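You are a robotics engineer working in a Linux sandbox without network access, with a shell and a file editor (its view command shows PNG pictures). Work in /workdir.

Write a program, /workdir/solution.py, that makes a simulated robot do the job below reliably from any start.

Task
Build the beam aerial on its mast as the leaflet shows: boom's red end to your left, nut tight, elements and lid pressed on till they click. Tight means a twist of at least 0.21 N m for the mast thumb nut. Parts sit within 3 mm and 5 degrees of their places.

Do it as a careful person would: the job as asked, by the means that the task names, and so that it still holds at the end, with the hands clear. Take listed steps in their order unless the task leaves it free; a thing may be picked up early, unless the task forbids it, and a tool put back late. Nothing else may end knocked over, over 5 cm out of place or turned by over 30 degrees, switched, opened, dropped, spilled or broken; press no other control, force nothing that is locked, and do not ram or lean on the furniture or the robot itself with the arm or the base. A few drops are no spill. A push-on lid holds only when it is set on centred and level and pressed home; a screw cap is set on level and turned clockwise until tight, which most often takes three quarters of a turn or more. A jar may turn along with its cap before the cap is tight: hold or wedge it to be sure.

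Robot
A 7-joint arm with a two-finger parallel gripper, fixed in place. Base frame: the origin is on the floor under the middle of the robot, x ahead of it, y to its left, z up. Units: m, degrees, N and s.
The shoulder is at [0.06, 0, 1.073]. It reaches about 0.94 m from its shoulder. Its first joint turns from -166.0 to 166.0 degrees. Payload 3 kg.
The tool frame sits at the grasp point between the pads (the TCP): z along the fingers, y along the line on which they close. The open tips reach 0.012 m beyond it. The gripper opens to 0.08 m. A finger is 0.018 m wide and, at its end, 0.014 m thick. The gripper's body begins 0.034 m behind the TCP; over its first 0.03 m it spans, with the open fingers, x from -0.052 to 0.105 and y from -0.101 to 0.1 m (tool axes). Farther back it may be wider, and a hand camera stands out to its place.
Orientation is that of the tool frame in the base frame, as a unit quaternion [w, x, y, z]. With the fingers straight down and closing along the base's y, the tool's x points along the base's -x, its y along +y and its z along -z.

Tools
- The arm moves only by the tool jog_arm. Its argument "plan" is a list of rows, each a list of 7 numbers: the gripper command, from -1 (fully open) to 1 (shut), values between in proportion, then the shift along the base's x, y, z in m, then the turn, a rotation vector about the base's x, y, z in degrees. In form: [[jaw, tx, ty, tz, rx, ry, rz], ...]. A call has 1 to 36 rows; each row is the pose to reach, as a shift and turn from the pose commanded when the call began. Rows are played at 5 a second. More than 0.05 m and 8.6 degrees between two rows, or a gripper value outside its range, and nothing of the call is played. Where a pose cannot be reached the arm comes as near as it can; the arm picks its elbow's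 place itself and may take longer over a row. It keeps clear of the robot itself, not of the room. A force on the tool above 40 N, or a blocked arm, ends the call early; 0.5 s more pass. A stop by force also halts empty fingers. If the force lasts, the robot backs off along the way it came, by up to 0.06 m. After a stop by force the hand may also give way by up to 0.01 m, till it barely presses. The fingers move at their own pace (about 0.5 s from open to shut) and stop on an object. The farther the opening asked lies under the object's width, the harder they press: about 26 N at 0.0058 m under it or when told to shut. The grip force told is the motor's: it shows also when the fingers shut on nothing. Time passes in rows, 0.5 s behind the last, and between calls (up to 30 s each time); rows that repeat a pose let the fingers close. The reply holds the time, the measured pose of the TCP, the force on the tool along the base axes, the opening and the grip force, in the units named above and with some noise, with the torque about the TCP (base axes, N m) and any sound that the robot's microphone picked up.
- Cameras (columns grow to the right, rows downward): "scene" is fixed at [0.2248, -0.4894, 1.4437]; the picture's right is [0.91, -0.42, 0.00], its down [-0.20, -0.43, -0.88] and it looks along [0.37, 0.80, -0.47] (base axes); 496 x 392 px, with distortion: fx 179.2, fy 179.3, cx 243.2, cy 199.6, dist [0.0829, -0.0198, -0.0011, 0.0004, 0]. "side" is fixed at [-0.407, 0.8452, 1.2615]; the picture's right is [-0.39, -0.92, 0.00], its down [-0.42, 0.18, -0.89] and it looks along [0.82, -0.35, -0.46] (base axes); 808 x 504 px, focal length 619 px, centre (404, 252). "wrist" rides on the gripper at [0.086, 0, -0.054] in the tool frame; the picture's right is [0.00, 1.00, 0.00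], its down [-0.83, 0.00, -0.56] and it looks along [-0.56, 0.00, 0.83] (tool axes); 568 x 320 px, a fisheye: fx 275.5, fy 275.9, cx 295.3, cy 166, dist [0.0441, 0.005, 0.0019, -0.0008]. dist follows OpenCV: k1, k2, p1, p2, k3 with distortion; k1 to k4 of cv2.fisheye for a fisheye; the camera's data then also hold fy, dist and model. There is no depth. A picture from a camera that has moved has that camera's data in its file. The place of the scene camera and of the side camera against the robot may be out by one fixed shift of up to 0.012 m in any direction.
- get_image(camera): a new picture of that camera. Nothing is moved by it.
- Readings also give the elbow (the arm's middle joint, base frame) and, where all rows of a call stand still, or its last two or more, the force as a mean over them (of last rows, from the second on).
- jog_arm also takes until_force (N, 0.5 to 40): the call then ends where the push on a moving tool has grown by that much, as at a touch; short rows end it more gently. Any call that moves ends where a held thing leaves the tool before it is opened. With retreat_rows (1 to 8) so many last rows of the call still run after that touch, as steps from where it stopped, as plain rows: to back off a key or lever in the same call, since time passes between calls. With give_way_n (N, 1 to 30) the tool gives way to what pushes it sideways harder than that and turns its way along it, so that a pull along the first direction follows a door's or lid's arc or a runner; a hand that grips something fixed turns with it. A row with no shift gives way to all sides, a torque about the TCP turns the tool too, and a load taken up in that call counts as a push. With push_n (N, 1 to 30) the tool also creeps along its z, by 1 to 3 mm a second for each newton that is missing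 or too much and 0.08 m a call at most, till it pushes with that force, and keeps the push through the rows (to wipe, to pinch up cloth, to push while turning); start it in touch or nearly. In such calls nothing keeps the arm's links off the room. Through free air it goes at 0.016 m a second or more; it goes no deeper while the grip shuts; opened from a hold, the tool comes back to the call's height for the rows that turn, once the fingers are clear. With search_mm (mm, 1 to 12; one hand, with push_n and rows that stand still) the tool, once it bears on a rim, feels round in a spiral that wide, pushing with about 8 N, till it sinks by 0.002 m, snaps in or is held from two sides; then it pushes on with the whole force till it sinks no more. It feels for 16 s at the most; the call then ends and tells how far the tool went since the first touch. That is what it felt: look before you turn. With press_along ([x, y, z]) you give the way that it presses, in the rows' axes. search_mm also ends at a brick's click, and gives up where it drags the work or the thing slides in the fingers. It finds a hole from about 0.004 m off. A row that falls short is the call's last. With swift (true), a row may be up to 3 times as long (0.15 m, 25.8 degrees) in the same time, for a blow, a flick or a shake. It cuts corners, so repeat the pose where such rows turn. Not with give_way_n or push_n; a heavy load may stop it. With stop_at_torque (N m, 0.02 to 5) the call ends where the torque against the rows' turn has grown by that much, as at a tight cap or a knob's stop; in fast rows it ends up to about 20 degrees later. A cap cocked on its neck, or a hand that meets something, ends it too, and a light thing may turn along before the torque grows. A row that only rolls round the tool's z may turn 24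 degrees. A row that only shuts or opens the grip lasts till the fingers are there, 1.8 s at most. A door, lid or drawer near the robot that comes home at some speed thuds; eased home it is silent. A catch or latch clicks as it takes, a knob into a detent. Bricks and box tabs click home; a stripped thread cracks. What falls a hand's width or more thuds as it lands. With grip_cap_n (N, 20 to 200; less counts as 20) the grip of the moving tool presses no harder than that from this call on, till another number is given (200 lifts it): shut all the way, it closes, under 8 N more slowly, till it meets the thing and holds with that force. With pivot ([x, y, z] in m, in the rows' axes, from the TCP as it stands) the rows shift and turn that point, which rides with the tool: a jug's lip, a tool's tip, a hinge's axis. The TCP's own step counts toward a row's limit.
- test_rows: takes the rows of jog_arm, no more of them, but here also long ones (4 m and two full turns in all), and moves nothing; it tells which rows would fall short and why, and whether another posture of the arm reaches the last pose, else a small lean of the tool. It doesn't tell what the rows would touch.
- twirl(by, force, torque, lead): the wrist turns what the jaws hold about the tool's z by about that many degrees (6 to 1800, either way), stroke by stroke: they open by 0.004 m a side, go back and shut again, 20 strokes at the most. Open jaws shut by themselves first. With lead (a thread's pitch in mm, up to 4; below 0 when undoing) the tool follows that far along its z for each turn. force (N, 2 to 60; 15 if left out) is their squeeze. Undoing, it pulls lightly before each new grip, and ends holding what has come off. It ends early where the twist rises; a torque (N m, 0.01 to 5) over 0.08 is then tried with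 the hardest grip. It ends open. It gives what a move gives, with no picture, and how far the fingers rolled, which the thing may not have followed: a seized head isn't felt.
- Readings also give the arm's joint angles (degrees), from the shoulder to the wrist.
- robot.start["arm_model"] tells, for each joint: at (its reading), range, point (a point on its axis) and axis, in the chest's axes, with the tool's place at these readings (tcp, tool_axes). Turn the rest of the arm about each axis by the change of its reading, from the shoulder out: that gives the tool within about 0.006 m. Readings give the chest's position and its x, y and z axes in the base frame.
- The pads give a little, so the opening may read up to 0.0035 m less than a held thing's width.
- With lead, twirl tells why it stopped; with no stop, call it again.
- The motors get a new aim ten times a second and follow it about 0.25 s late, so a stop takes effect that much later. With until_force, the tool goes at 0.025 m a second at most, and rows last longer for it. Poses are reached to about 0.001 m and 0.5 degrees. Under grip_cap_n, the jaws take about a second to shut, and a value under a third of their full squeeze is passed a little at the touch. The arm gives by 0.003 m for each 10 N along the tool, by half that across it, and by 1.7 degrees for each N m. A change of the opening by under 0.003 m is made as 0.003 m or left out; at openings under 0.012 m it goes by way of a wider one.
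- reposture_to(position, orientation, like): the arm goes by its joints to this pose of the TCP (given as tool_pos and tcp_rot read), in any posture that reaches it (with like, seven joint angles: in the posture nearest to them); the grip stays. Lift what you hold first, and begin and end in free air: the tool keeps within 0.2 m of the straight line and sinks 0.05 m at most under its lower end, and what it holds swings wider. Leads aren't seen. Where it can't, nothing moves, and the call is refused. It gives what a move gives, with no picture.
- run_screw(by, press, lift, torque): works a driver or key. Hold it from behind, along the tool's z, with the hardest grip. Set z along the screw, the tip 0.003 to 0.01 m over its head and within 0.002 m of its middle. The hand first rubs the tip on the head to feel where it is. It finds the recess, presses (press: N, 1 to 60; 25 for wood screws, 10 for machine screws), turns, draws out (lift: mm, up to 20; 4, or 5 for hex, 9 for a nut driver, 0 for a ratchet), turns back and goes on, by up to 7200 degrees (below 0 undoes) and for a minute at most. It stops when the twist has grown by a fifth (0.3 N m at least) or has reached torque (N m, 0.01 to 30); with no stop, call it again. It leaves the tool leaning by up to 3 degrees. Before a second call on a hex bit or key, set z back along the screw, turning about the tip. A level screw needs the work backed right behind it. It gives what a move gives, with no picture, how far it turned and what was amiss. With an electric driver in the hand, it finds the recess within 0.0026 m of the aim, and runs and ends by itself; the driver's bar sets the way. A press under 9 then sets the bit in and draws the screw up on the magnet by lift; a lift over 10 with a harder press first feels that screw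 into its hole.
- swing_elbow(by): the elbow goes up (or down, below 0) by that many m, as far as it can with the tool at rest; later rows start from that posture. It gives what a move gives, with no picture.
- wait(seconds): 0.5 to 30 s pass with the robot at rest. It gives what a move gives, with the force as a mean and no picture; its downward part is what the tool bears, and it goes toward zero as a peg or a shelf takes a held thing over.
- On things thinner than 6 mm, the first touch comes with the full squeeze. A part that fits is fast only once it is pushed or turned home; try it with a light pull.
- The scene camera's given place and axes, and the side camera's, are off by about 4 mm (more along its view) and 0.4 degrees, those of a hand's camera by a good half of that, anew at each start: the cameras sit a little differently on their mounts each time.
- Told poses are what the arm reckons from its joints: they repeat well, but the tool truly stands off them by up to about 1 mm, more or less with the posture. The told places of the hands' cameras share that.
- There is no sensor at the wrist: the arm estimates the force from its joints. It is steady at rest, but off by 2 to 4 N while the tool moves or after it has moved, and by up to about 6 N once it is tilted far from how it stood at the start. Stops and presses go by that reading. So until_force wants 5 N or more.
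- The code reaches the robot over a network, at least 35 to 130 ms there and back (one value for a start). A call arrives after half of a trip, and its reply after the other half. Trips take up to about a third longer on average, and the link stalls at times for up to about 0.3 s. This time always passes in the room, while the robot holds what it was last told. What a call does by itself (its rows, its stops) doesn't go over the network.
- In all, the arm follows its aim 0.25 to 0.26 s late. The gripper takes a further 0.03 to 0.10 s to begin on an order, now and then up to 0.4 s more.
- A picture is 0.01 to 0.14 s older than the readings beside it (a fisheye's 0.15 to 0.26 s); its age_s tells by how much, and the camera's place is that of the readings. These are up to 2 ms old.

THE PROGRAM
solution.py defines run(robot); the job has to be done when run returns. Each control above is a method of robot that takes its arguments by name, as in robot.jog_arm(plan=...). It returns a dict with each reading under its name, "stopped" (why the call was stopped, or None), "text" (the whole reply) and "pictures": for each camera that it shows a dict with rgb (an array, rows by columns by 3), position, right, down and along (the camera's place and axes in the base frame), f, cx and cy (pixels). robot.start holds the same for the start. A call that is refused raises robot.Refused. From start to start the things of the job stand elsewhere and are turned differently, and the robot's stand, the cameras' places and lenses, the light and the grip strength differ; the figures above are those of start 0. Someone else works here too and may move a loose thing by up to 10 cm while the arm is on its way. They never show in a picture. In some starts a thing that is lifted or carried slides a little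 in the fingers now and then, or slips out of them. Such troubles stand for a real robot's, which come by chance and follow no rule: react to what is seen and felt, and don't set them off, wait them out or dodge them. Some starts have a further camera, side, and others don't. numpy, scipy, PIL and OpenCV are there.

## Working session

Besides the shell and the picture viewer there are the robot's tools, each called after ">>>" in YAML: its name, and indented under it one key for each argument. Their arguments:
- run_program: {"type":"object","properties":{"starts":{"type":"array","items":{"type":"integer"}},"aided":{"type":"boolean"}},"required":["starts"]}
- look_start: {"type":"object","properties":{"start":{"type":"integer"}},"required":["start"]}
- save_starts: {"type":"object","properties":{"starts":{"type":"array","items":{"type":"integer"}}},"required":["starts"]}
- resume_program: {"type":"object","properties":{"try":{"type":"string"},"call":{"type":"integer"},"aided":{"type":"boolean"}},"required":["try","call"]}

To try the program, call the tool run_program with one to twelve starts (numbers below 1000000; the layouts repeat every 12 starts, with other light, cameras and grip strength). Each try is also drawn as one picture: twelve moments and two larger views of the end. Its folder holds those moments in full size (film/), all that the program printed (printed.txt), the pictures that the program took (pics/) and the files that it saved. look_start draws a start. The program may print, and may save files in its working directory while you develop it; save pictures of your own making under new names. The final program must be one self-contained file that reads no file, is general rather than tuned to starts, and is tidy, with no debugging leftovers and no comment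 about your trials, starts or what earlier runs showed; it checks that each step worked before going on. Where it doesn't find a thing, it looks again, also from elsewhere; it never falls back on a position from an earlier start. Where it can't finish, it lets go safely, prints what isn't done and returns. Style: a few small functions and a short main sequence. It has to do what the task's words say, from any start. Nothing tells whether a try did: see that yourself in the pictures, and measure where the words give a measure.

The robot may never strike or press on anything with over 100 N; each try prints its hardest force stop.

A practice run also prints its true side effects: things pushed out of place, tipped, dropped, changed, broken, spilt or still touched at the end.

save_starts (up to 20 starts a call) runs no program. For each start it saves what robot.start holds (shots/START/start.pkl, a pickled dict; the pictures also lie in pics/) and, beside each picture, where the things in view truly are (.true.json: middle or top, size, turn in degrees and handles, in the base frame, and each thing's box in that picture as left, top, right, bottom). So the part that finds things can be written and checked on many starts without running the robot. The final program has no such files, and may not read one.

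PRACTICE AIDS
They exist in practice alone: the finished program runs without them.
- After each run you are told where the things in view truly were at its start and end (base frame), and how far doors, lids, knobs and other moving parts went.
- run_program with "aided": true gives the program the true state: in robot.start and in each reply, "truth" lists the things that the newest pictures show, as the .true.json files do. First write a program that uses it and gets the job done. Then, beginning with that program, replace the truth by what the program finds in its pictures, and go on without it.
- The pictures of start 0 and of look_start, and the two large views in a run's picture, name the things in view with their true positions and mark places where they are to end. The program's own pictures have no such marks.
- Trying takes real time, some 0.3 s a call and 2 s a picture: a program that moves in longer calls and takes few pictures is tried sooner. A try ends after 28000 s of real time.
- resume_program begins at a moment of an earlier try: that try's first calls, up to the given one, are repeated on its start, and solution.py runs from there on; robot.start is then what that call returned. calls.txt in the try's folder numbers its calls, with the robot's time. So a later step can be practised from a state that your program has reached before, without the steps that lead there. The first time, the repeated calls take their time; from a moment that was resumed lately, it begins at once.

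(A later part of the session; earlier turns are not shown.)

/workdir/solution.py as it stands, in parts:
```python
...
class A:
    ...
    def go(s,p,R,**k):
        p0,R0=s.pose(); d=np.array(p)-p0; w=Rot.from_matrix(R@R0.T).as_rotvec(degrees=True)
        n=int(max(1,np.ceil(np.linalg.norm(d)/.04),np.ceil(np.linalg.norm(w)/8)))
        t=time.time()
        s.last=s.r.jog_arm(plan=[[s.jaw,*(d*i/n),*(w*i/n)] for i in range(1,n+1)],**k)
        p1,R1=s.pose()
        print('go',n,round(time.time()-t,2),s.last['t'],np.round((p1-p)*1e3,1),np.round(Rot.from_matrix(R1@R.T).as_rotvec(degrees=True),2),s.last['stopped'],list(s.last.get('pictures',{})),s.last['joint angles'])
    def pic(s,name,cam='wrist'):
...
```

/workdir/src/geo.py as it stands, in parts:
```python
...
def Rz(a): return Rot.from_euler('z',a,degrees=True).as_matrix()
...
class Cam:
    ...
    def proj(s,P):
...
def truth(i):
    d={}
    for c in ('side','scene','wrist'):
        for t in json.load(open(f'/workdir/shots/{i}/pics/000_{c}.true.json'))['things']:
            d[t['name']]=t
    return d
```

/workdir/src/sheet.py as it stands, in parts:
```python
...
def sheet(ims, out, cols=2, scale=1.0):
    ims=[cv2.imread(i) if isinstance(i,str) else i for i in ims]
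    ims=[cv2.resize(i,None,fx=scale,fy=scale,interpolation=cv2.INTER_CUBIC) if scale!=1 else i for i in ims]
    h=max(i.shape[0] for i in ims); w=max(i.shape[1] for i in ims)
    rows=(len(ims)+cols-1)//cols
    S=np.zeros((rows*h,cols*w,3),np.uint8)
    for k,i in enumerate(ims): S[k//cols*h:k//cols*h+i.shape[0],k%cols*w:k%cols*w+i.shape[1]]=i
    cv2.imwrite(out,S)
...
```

View /workdir/v/a.png

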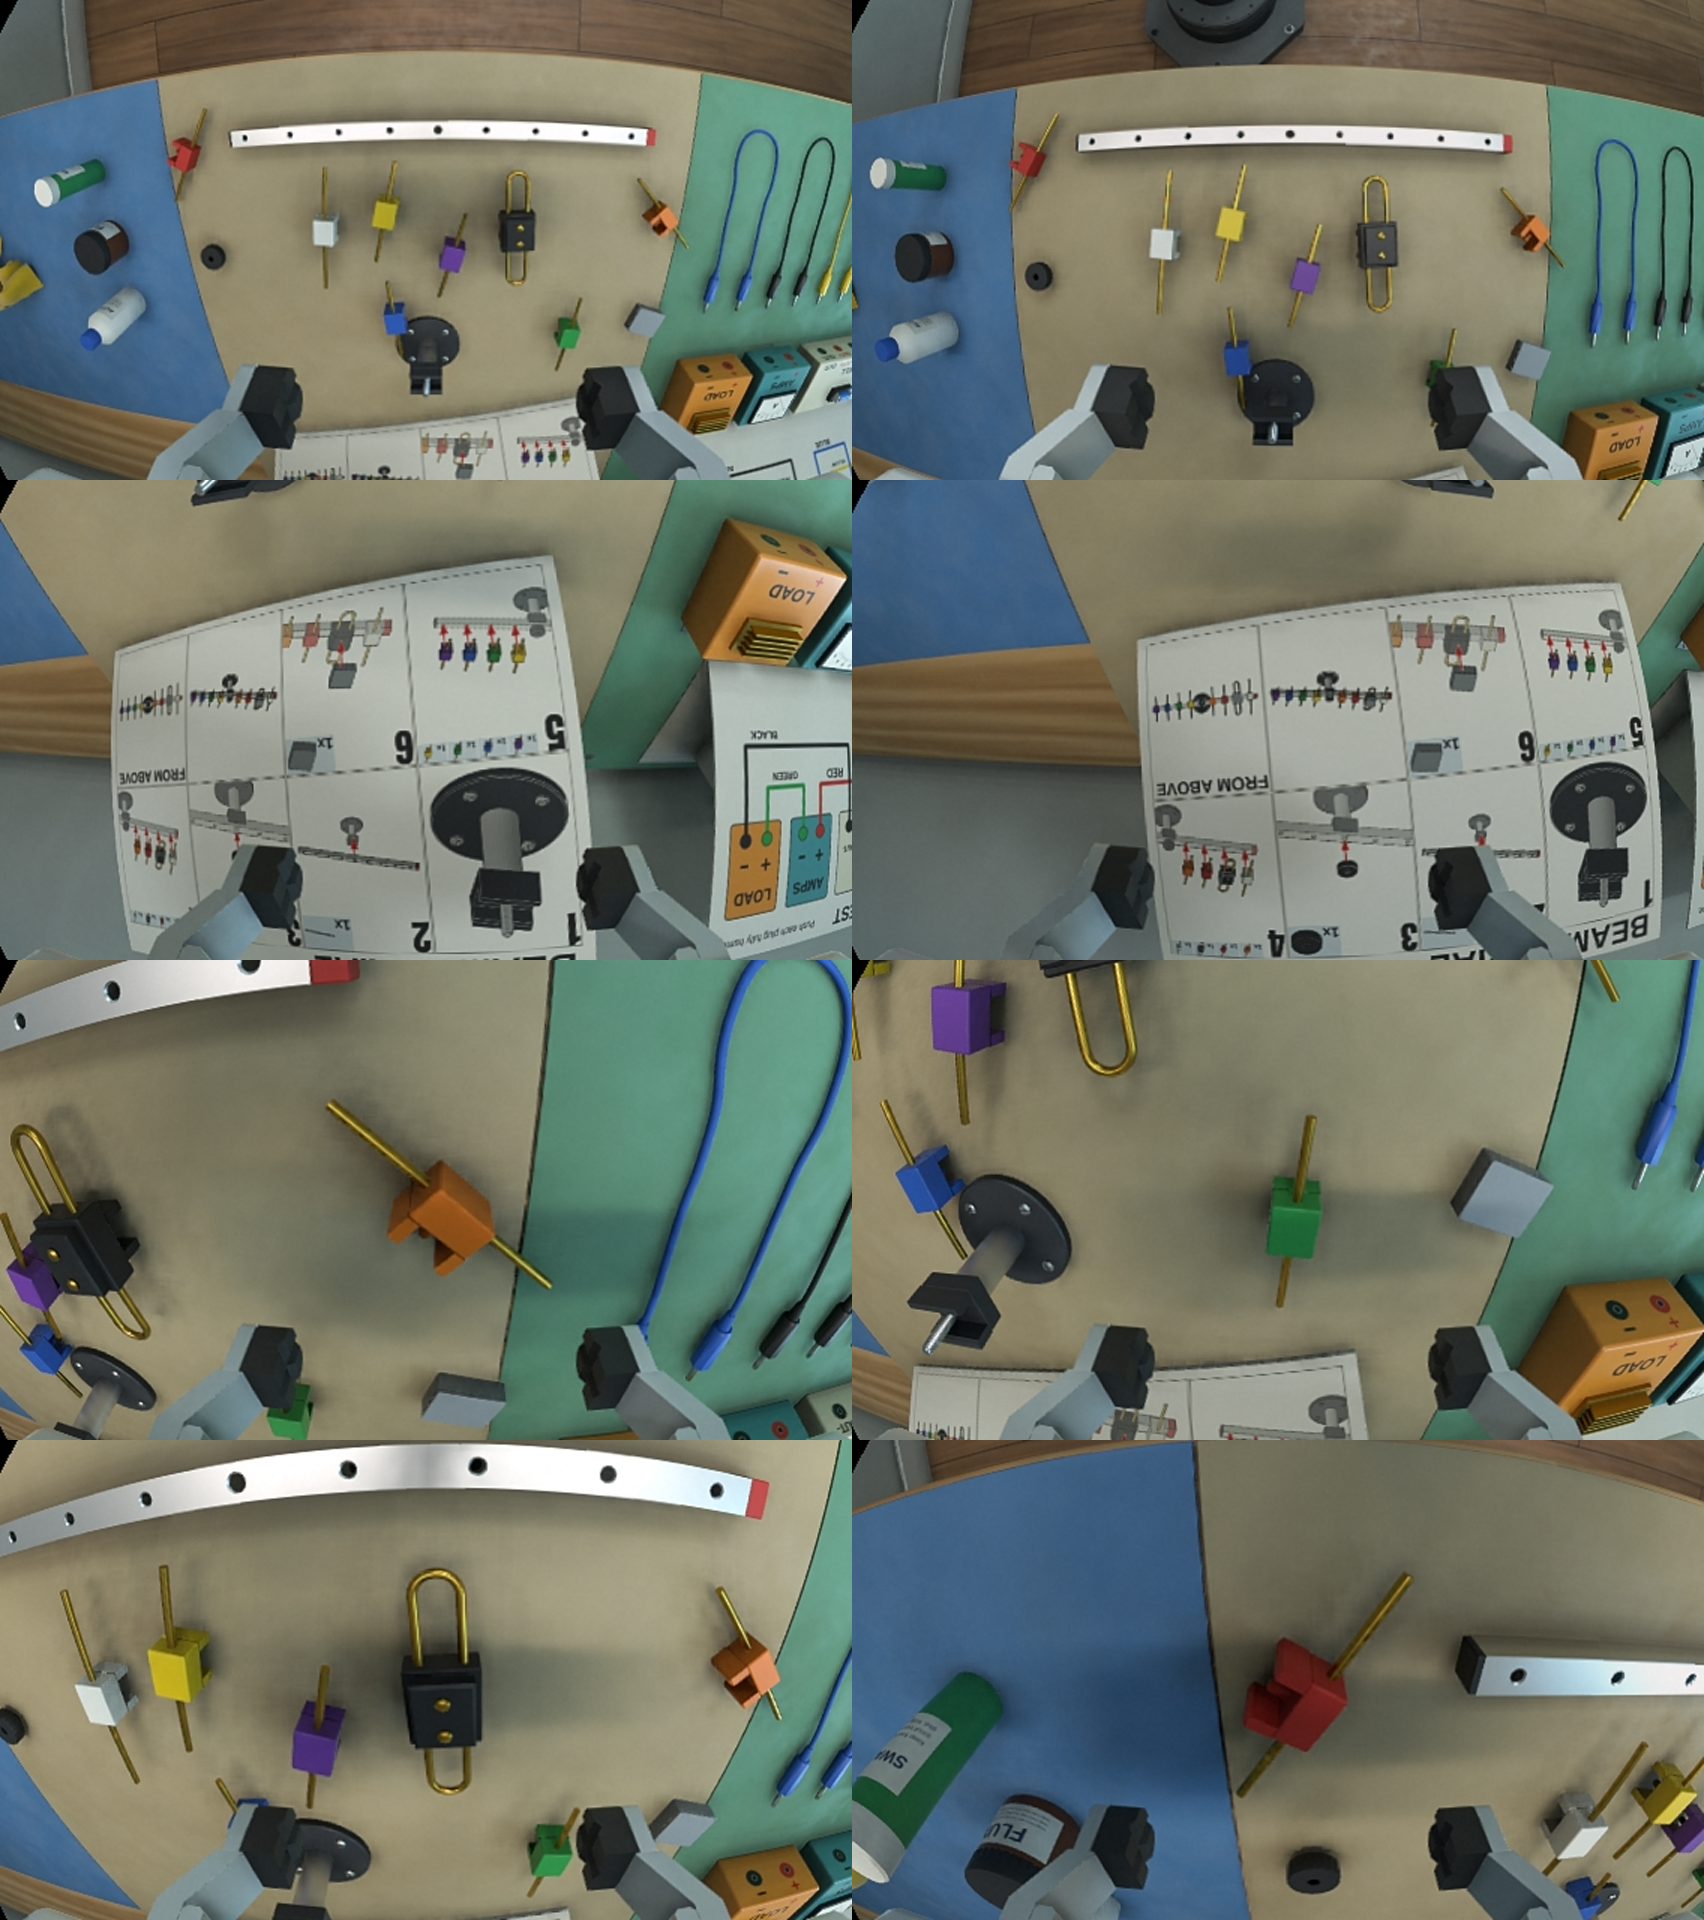

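```bash
cd /workdir; python3 - <<'E'
import sys; sys.path.insert(0,'src')
from geo import *; from sheet import sheet
ims=[]
for i in range(12):
    s=pickle.load(open(f'shots/{i}/start.pkl','rb')); T=truth(i)
    b=T['aerial boom']; yaw=45*round(b['yaw']/45)
    R=Rz(yaw); o=np.array(b['centre']); o[2]=0
    c=Cam(s['pictures']['side'])
    U,V=np.meshgrid(np.arange(-.4,.4,.002),np.arange(.45,-.15,-.002))
    P=o+np.stack([U,V,0*U+.74],-1)@R.T
    uv=c.proj(P).astype(np.float32)
    im=cv2.remap(c.rgb[:,:,::-1],uv[...,0],uv[...,1],cv2.INTER_LINEAR)
    sh=(np.array([.06,0,0])-o)@R
    cv2.circle(im,(int((sh[0]+.4)/.002),int((.45-sh[1])/.002)),400,(0,0,255),1)
    cv2.putText(im,'%d sh %.2f %.2f'%(i,sh[0],sh[1]),(5,20),0,.6,(0,255,255),1)
    ims.append(im)
sheet(ims,'v/c.png',4)
E
```

```text
(no output)
```

View /workdir/v/c.png

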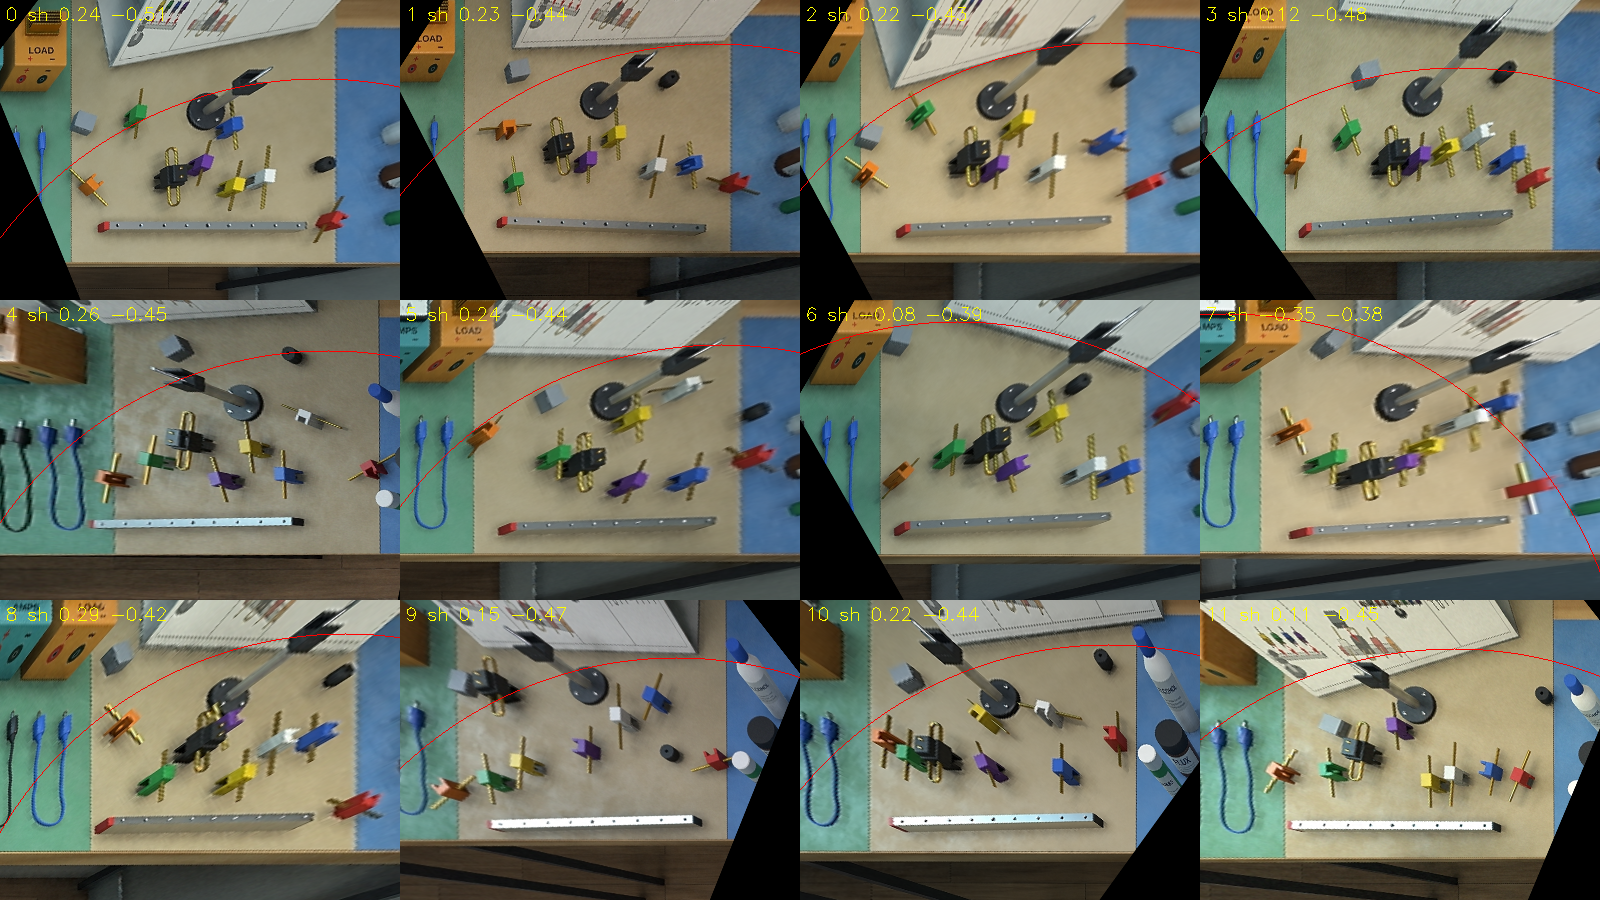

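```bash
cd /workdir; cat > src/exp_base.py <<'E'
import numpy as np, pickle, time, os
from scipy.spatial.transform import Rotation as Rot
def qR(q): return Rot.from_quat([q[1],q[2],q[3],q[0]]).as_matrix()
def Rz(a): return Rot.from_euler('z',a,degrees=True).as_matrix()
def Ry(a): return Rot.from_euler('y',a,degrees=True).as_matrix()
DOWN=np.diag([-1.,1,-1])
def tool(yaw,tilt=0): return Rz(yaw)@DOWN@Ry(tilt)
class A:
    def __init__(s,robot):
        s.r=robot; s.last=robot.start; s.jaw=-1; s.log=[]
    def pose(s): return np.array(s.last['tool_pos']),qR(s.last['tcp_rot'])
    def go(s,p,R,step=.04,**k):
        p0,R0=s.pose(); d=np.array(p)-p0; w=Rot.from_matrix(R@R0.T).as_rotvec(degrees=True)
        n=min(36,int(max(1,np.ceil(np.linalg.norm(d)/step),np.ceil(np.linalg.norm(w)/8))))
        s.last=s.r.jog_arm(plan=[[s.jaw,*(d*i/n),*(w*i/n)] for i in range(1,n+1)],**k)
        p1,R1=s.pose()
        if np.linalg.norm(p1-p)>.002 or s.last['stopped']: print('go',s.last['t'],np.round((p1-p)*1e3,1),s.last['stopped'],s.last['joint angles'])
    def grip(s,w):
        s.jaw=float(np.clip(1-w/.04,-1,1)); s.last=s.r.jog_arm(plan=[[s.jaw,0,0,0,0,0,0]]*2)
    def pic(s,name,cam='wrist'):
        s.last=s.r.wait(seconds=0.5)
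        r=s.r.get_image(camera=cam)
        s.log.append((name,cam,r,s.last))
        return r
    def view(s,name,target,yaw,dist,tilt):
        R=tool(yaw,tilt)
        along=R@np.array([-.5616,0,.8274])
        cam=np.array(target)-along*dist
        s.go(cam-R@np.array([.086,0,-.054]),R); return s.pic(name)
    def up(s,z):
        p,R=s.pose(); s.go([p[0],p[1],z],R)
def things(r):
    T=r['truth']; T=T['things'] if isinstance(T,dict) else T
    return {t['name'].split()[0]:t for t in T if any(k in t['name'] for k in ('aerial','mast','element','lid'))}
E
cat src/exp_base.py - > solution.py <<'E'
def run(robot):
    a=A(robot); T=things(robot.start)
    c=np.array(T['aerial']['centre']); u=np.array([.707,-.707,0]); v=np.array([.707,.707,0]); z=np.array([0,0,1.])
    for yaw,tilt,d in ((45,30,.3),(45,0,.2),(110,20,.2),(-20,20,.2),(190,10,.22)):
        a.view('boom',c,yaw,d,tilt)
    a.view('boom',c-.13*u,45,.13,20);a.view('boom',c+.13*u,45,.13,20)
    a.up(.95)
    m=c+.02*u+.25*v; m[2]=.80
    for yaw,tilt,d in ((45,20,.17),(45,-25,.14),(110,-15,.15),(-20,-15,.15),(135,-25,.14)):
        a.up(.93); a.view('mast',m,yaw,d,tilt)
    for n,views in (('orange',((-87+180,-12,.10),(3,-12,.10),(183,-12,.1),(45,30,.11))),('black',((49,25,.12),(49,-10,.12),(139,-10,.12))),('green',((40,25,.11),(130,-10,.11),(40,-10,.11))),('dipole',((32,0,.13),(122,0,.13))),('mast',((30,0,.15),(30,15,.16)))):
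        p=np.array(T[n]['centre'])
        a.up(.92); a.go(np.r_[p[:2]-.03*v[:2],.92],tool(views[0][0]))
        for yaw,tilt,d in views:
            a.view(n,p,yaw,d,tilt); a.up(.87)
    a.up(1.0); a.go([.3,.3,1.0],tool(45))
    S=robot.start['pictures']['side']
    al,ri,do=[np.array(S[k]) for k in('along','right','down')]
    p=np.array(S['position'])+al*.40+do*.09
    for name,R in (('hx',np.array([np.cross(ri,do),ri,do]).T),('hy',np.array([ri,np.cross(do,ri),do]).T)):
        if name=='hx': R=R@np.diag([-1,-1,1])
        a.go(p,R); a.pic(name,'side')
        if name=='hx':
            a.pic('open'); a.grip(.02); a.pic('w20'); a.pic('hx20','side'); a.grip(0); a.pic('w0');a.pic('hx0','side'); a.grip(.08)
    pickle.dump(a.log,open('log.pkl','wb'))
E
```

```text
(no output)
```

>>> run_program:
  starts: [6]
  aided: true

```text
start 6: the program ran to its end; ended at 152 s after 129 calls; force stops 1, the hardest at 40 N; side effects: none; picture: runs/004_start6/film.png
truly, at the start (base frame, m): aerial boom middle [0.398, 0.218, 0.747], turned -42.0 degrees; mast thumb nut middle [0.701, 0.306, 0.747], turned -24.0 degrees; white reflector element middle [0.576, 0.179, 0.753], turned -42.0 degrees; black dipole element middle [0.467, 0.349, 0.757], turned -41.0 degrees; red director element middle [0.801, 0.139, 0.75], turned 96.0 degrees; orange director element middle [0.317, 0.43, 0.75], turned -87.0 degrees; yellow director element middle [0.595, 0.3, 0.753], turned -34.0 degrees; green director element middle [0.412, 0.391, 0.753], turned -50.0 degrees; blue director element middle [0.619, 0.13, 0.753], turned -35.0 degrees; purple director element middle [0.487, 0.281, 0.75], turned 149.0 degrees; dipole lid middle [0.516, 0.622, 0.746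], turned -148.0 degrees; blue test plug middle [0.328, 0.56, 0.746], turned -45.0 degrees; blue test lead middle [0.225, 0.494, 0.743]; blue test plug middle [0.292, 0.597, 0.746], turned -45.0 degrees; black test plug middle [0.254, 0.635, 0.746], turned -45.0 degrees; black test lead middle [0.151, 0.568, 0.743]
truly, at the end (base frame, m): aerial boom middle [0.398, 0.218, 0.747], turned -42.0 degrees; mast thumb nut middle [0.701, 0.306, 0.747], turned -24.0 degrees; white reflector element middle [0.576, 0.179, 0.753], turned -42.0 degrees; black dipole element middle [0.469, 0.349, 0.757], turned -41.0 degrees; red director element middle [0.801, 0.139, 0.75], turned 96.0 degrees; orange director element middle [0.317, 0.43, 0.75], turned -87.0 degrees; yellow director element middle [0.595, 0.3, 0.753], turned -34.0 degrees; green director element middle [0.412, 0.391, 0.753], turned -50.0 degrees; blue director element middle [0.619, 0.13, 0.753], turned -35.0 degrees; purple director element middle [0.487, 0.281, 0.75], turned 149.0 degrees; dipole lid middle [0.516, 0.622, 0.746], turned -148.0 degrees; black test lead middle [0.151, 0.568, 0.743]; blue test lead middle [0.225, 0.494, 0.743]; black test plug middle [0.254, 0.635, 0.746], turned -45.0 degrees; blue test plug middle [0.292, 0.597, 0.746], turned -45.0 degrees; black test plug middle [0.217, 0.671, 0.746], turned -45.0 degrees
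go 19.8 [-0.4 -1.7 -3.2] None [130.0, 57.5, -88.8, 152.5, 86.9, 57.1, 118.7]
go 21.7 [  84.9 -110.8   83.4] None [130.0, 57.3, -88.7, 152.4, 87.5, 56.8, 118.3]
go 23.6 [-98.6  73.9  83.6] None [130.0, 58.5, -88.6, 152.3, 88.0, 57.8, 118.8]
go 25.6 [  0.2   1.2 -61.3] None [131.2, 64.0, -91.3, 152.3, 88.3, 63.6, 118.8]
go 26.8 [  1.2   1.4 -22.4] None [129.7, 93.2, -95.5, 152.2, 97.9, 91.7, 118.8]
go 27.7 [-188.8 -169.6   23.1] None [131.2, 76.6, -94.9, 151.8, 90.8, 76.6, 118.9]
go 29.9 [ 0.9  1.7 -1.9] None [130.7, 81.9, -98.4, 151.2, 90.0, 83.1, 118.7]
go 30.6 [-159.4 -139.5   68.8] None [130.7, 81.9, -98.4, 151.3, 90.0, 83.0, 118.7]
go 33.3 [-178.7 -137.7   61.8] None [130.7, 81.9, -98.7, 151.2, 89.7, 83.2, 118.7]
go 95.7 [ 0.1 -0.3  4.4] stopped in row 4: the force on the tool passed its limit at 40 N (the readings are from after the stop); the commanded pose is now the measured one [56.1, 41.4, -10.3, 101.2, 10.4, 63.2, -0.1]
```

```bash
cd /workdir; python3 - <<'E'
import sys; sys.path.insert(0,'src')
from geo import *; from sheet import sheet
L=pickle.load(open('runs/004_start6/log.pkl','rb'))
for k,(n,c,r,l) in enumerate(L): print(k,n,c,end='; ')
def crop(k,w=130,h=110):
    n,c,r,l=L[k]; im=r['pictures'][c]['rgb'][:,:,::-1][166-h:166+h,295-w:295+w].copy()
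    im=cv2.resize(im,None,fx=1.6,fy=1.6,interpolation=cv2.INTER_CUBIC)
    cv2.putText(im,str(k),(3,15),0,.5,(0,0,255),1); return im
sheet([crop(k) for k in (7,8,9,10,11,12,13,14,15,16,17,18,19,20,22,24)],'v/a.png',4)
sheet([L[k][2]['pictures']['side']['rgb'][:,:,::-1][60:460,130:680] for k in range(len(L)) if L[k][1]=='side'],'v/b.png',2,1.4)
E
```

```text
0 boom wrist; 1 boom wrist; 2 boom wrist; 3 boom wrist; 4 boom wrist; 5 boom wrist; 6 boom wrist; 7 mast wrist; 8 mast wrist; 9 mast wrist; 10 mast wrist; 11 mast wrist; 12 orange wrist; 13 orange wrist; 14 orange wrist; 15 orange wrist; 16 black wrist; 17 black wrist; 18 black wrist; 19 green wrist; 20 green wrist; 21 green wrist; 22 dipole wrist; 23 dipole wrist; 24 mast wrist; 25 mast wrist; 26 hx side; 27 open wrist; 28 w20 wrist; 29 hx20 side; 30 w0 wrist; 31 hx0 side; 32 hy side; 
```

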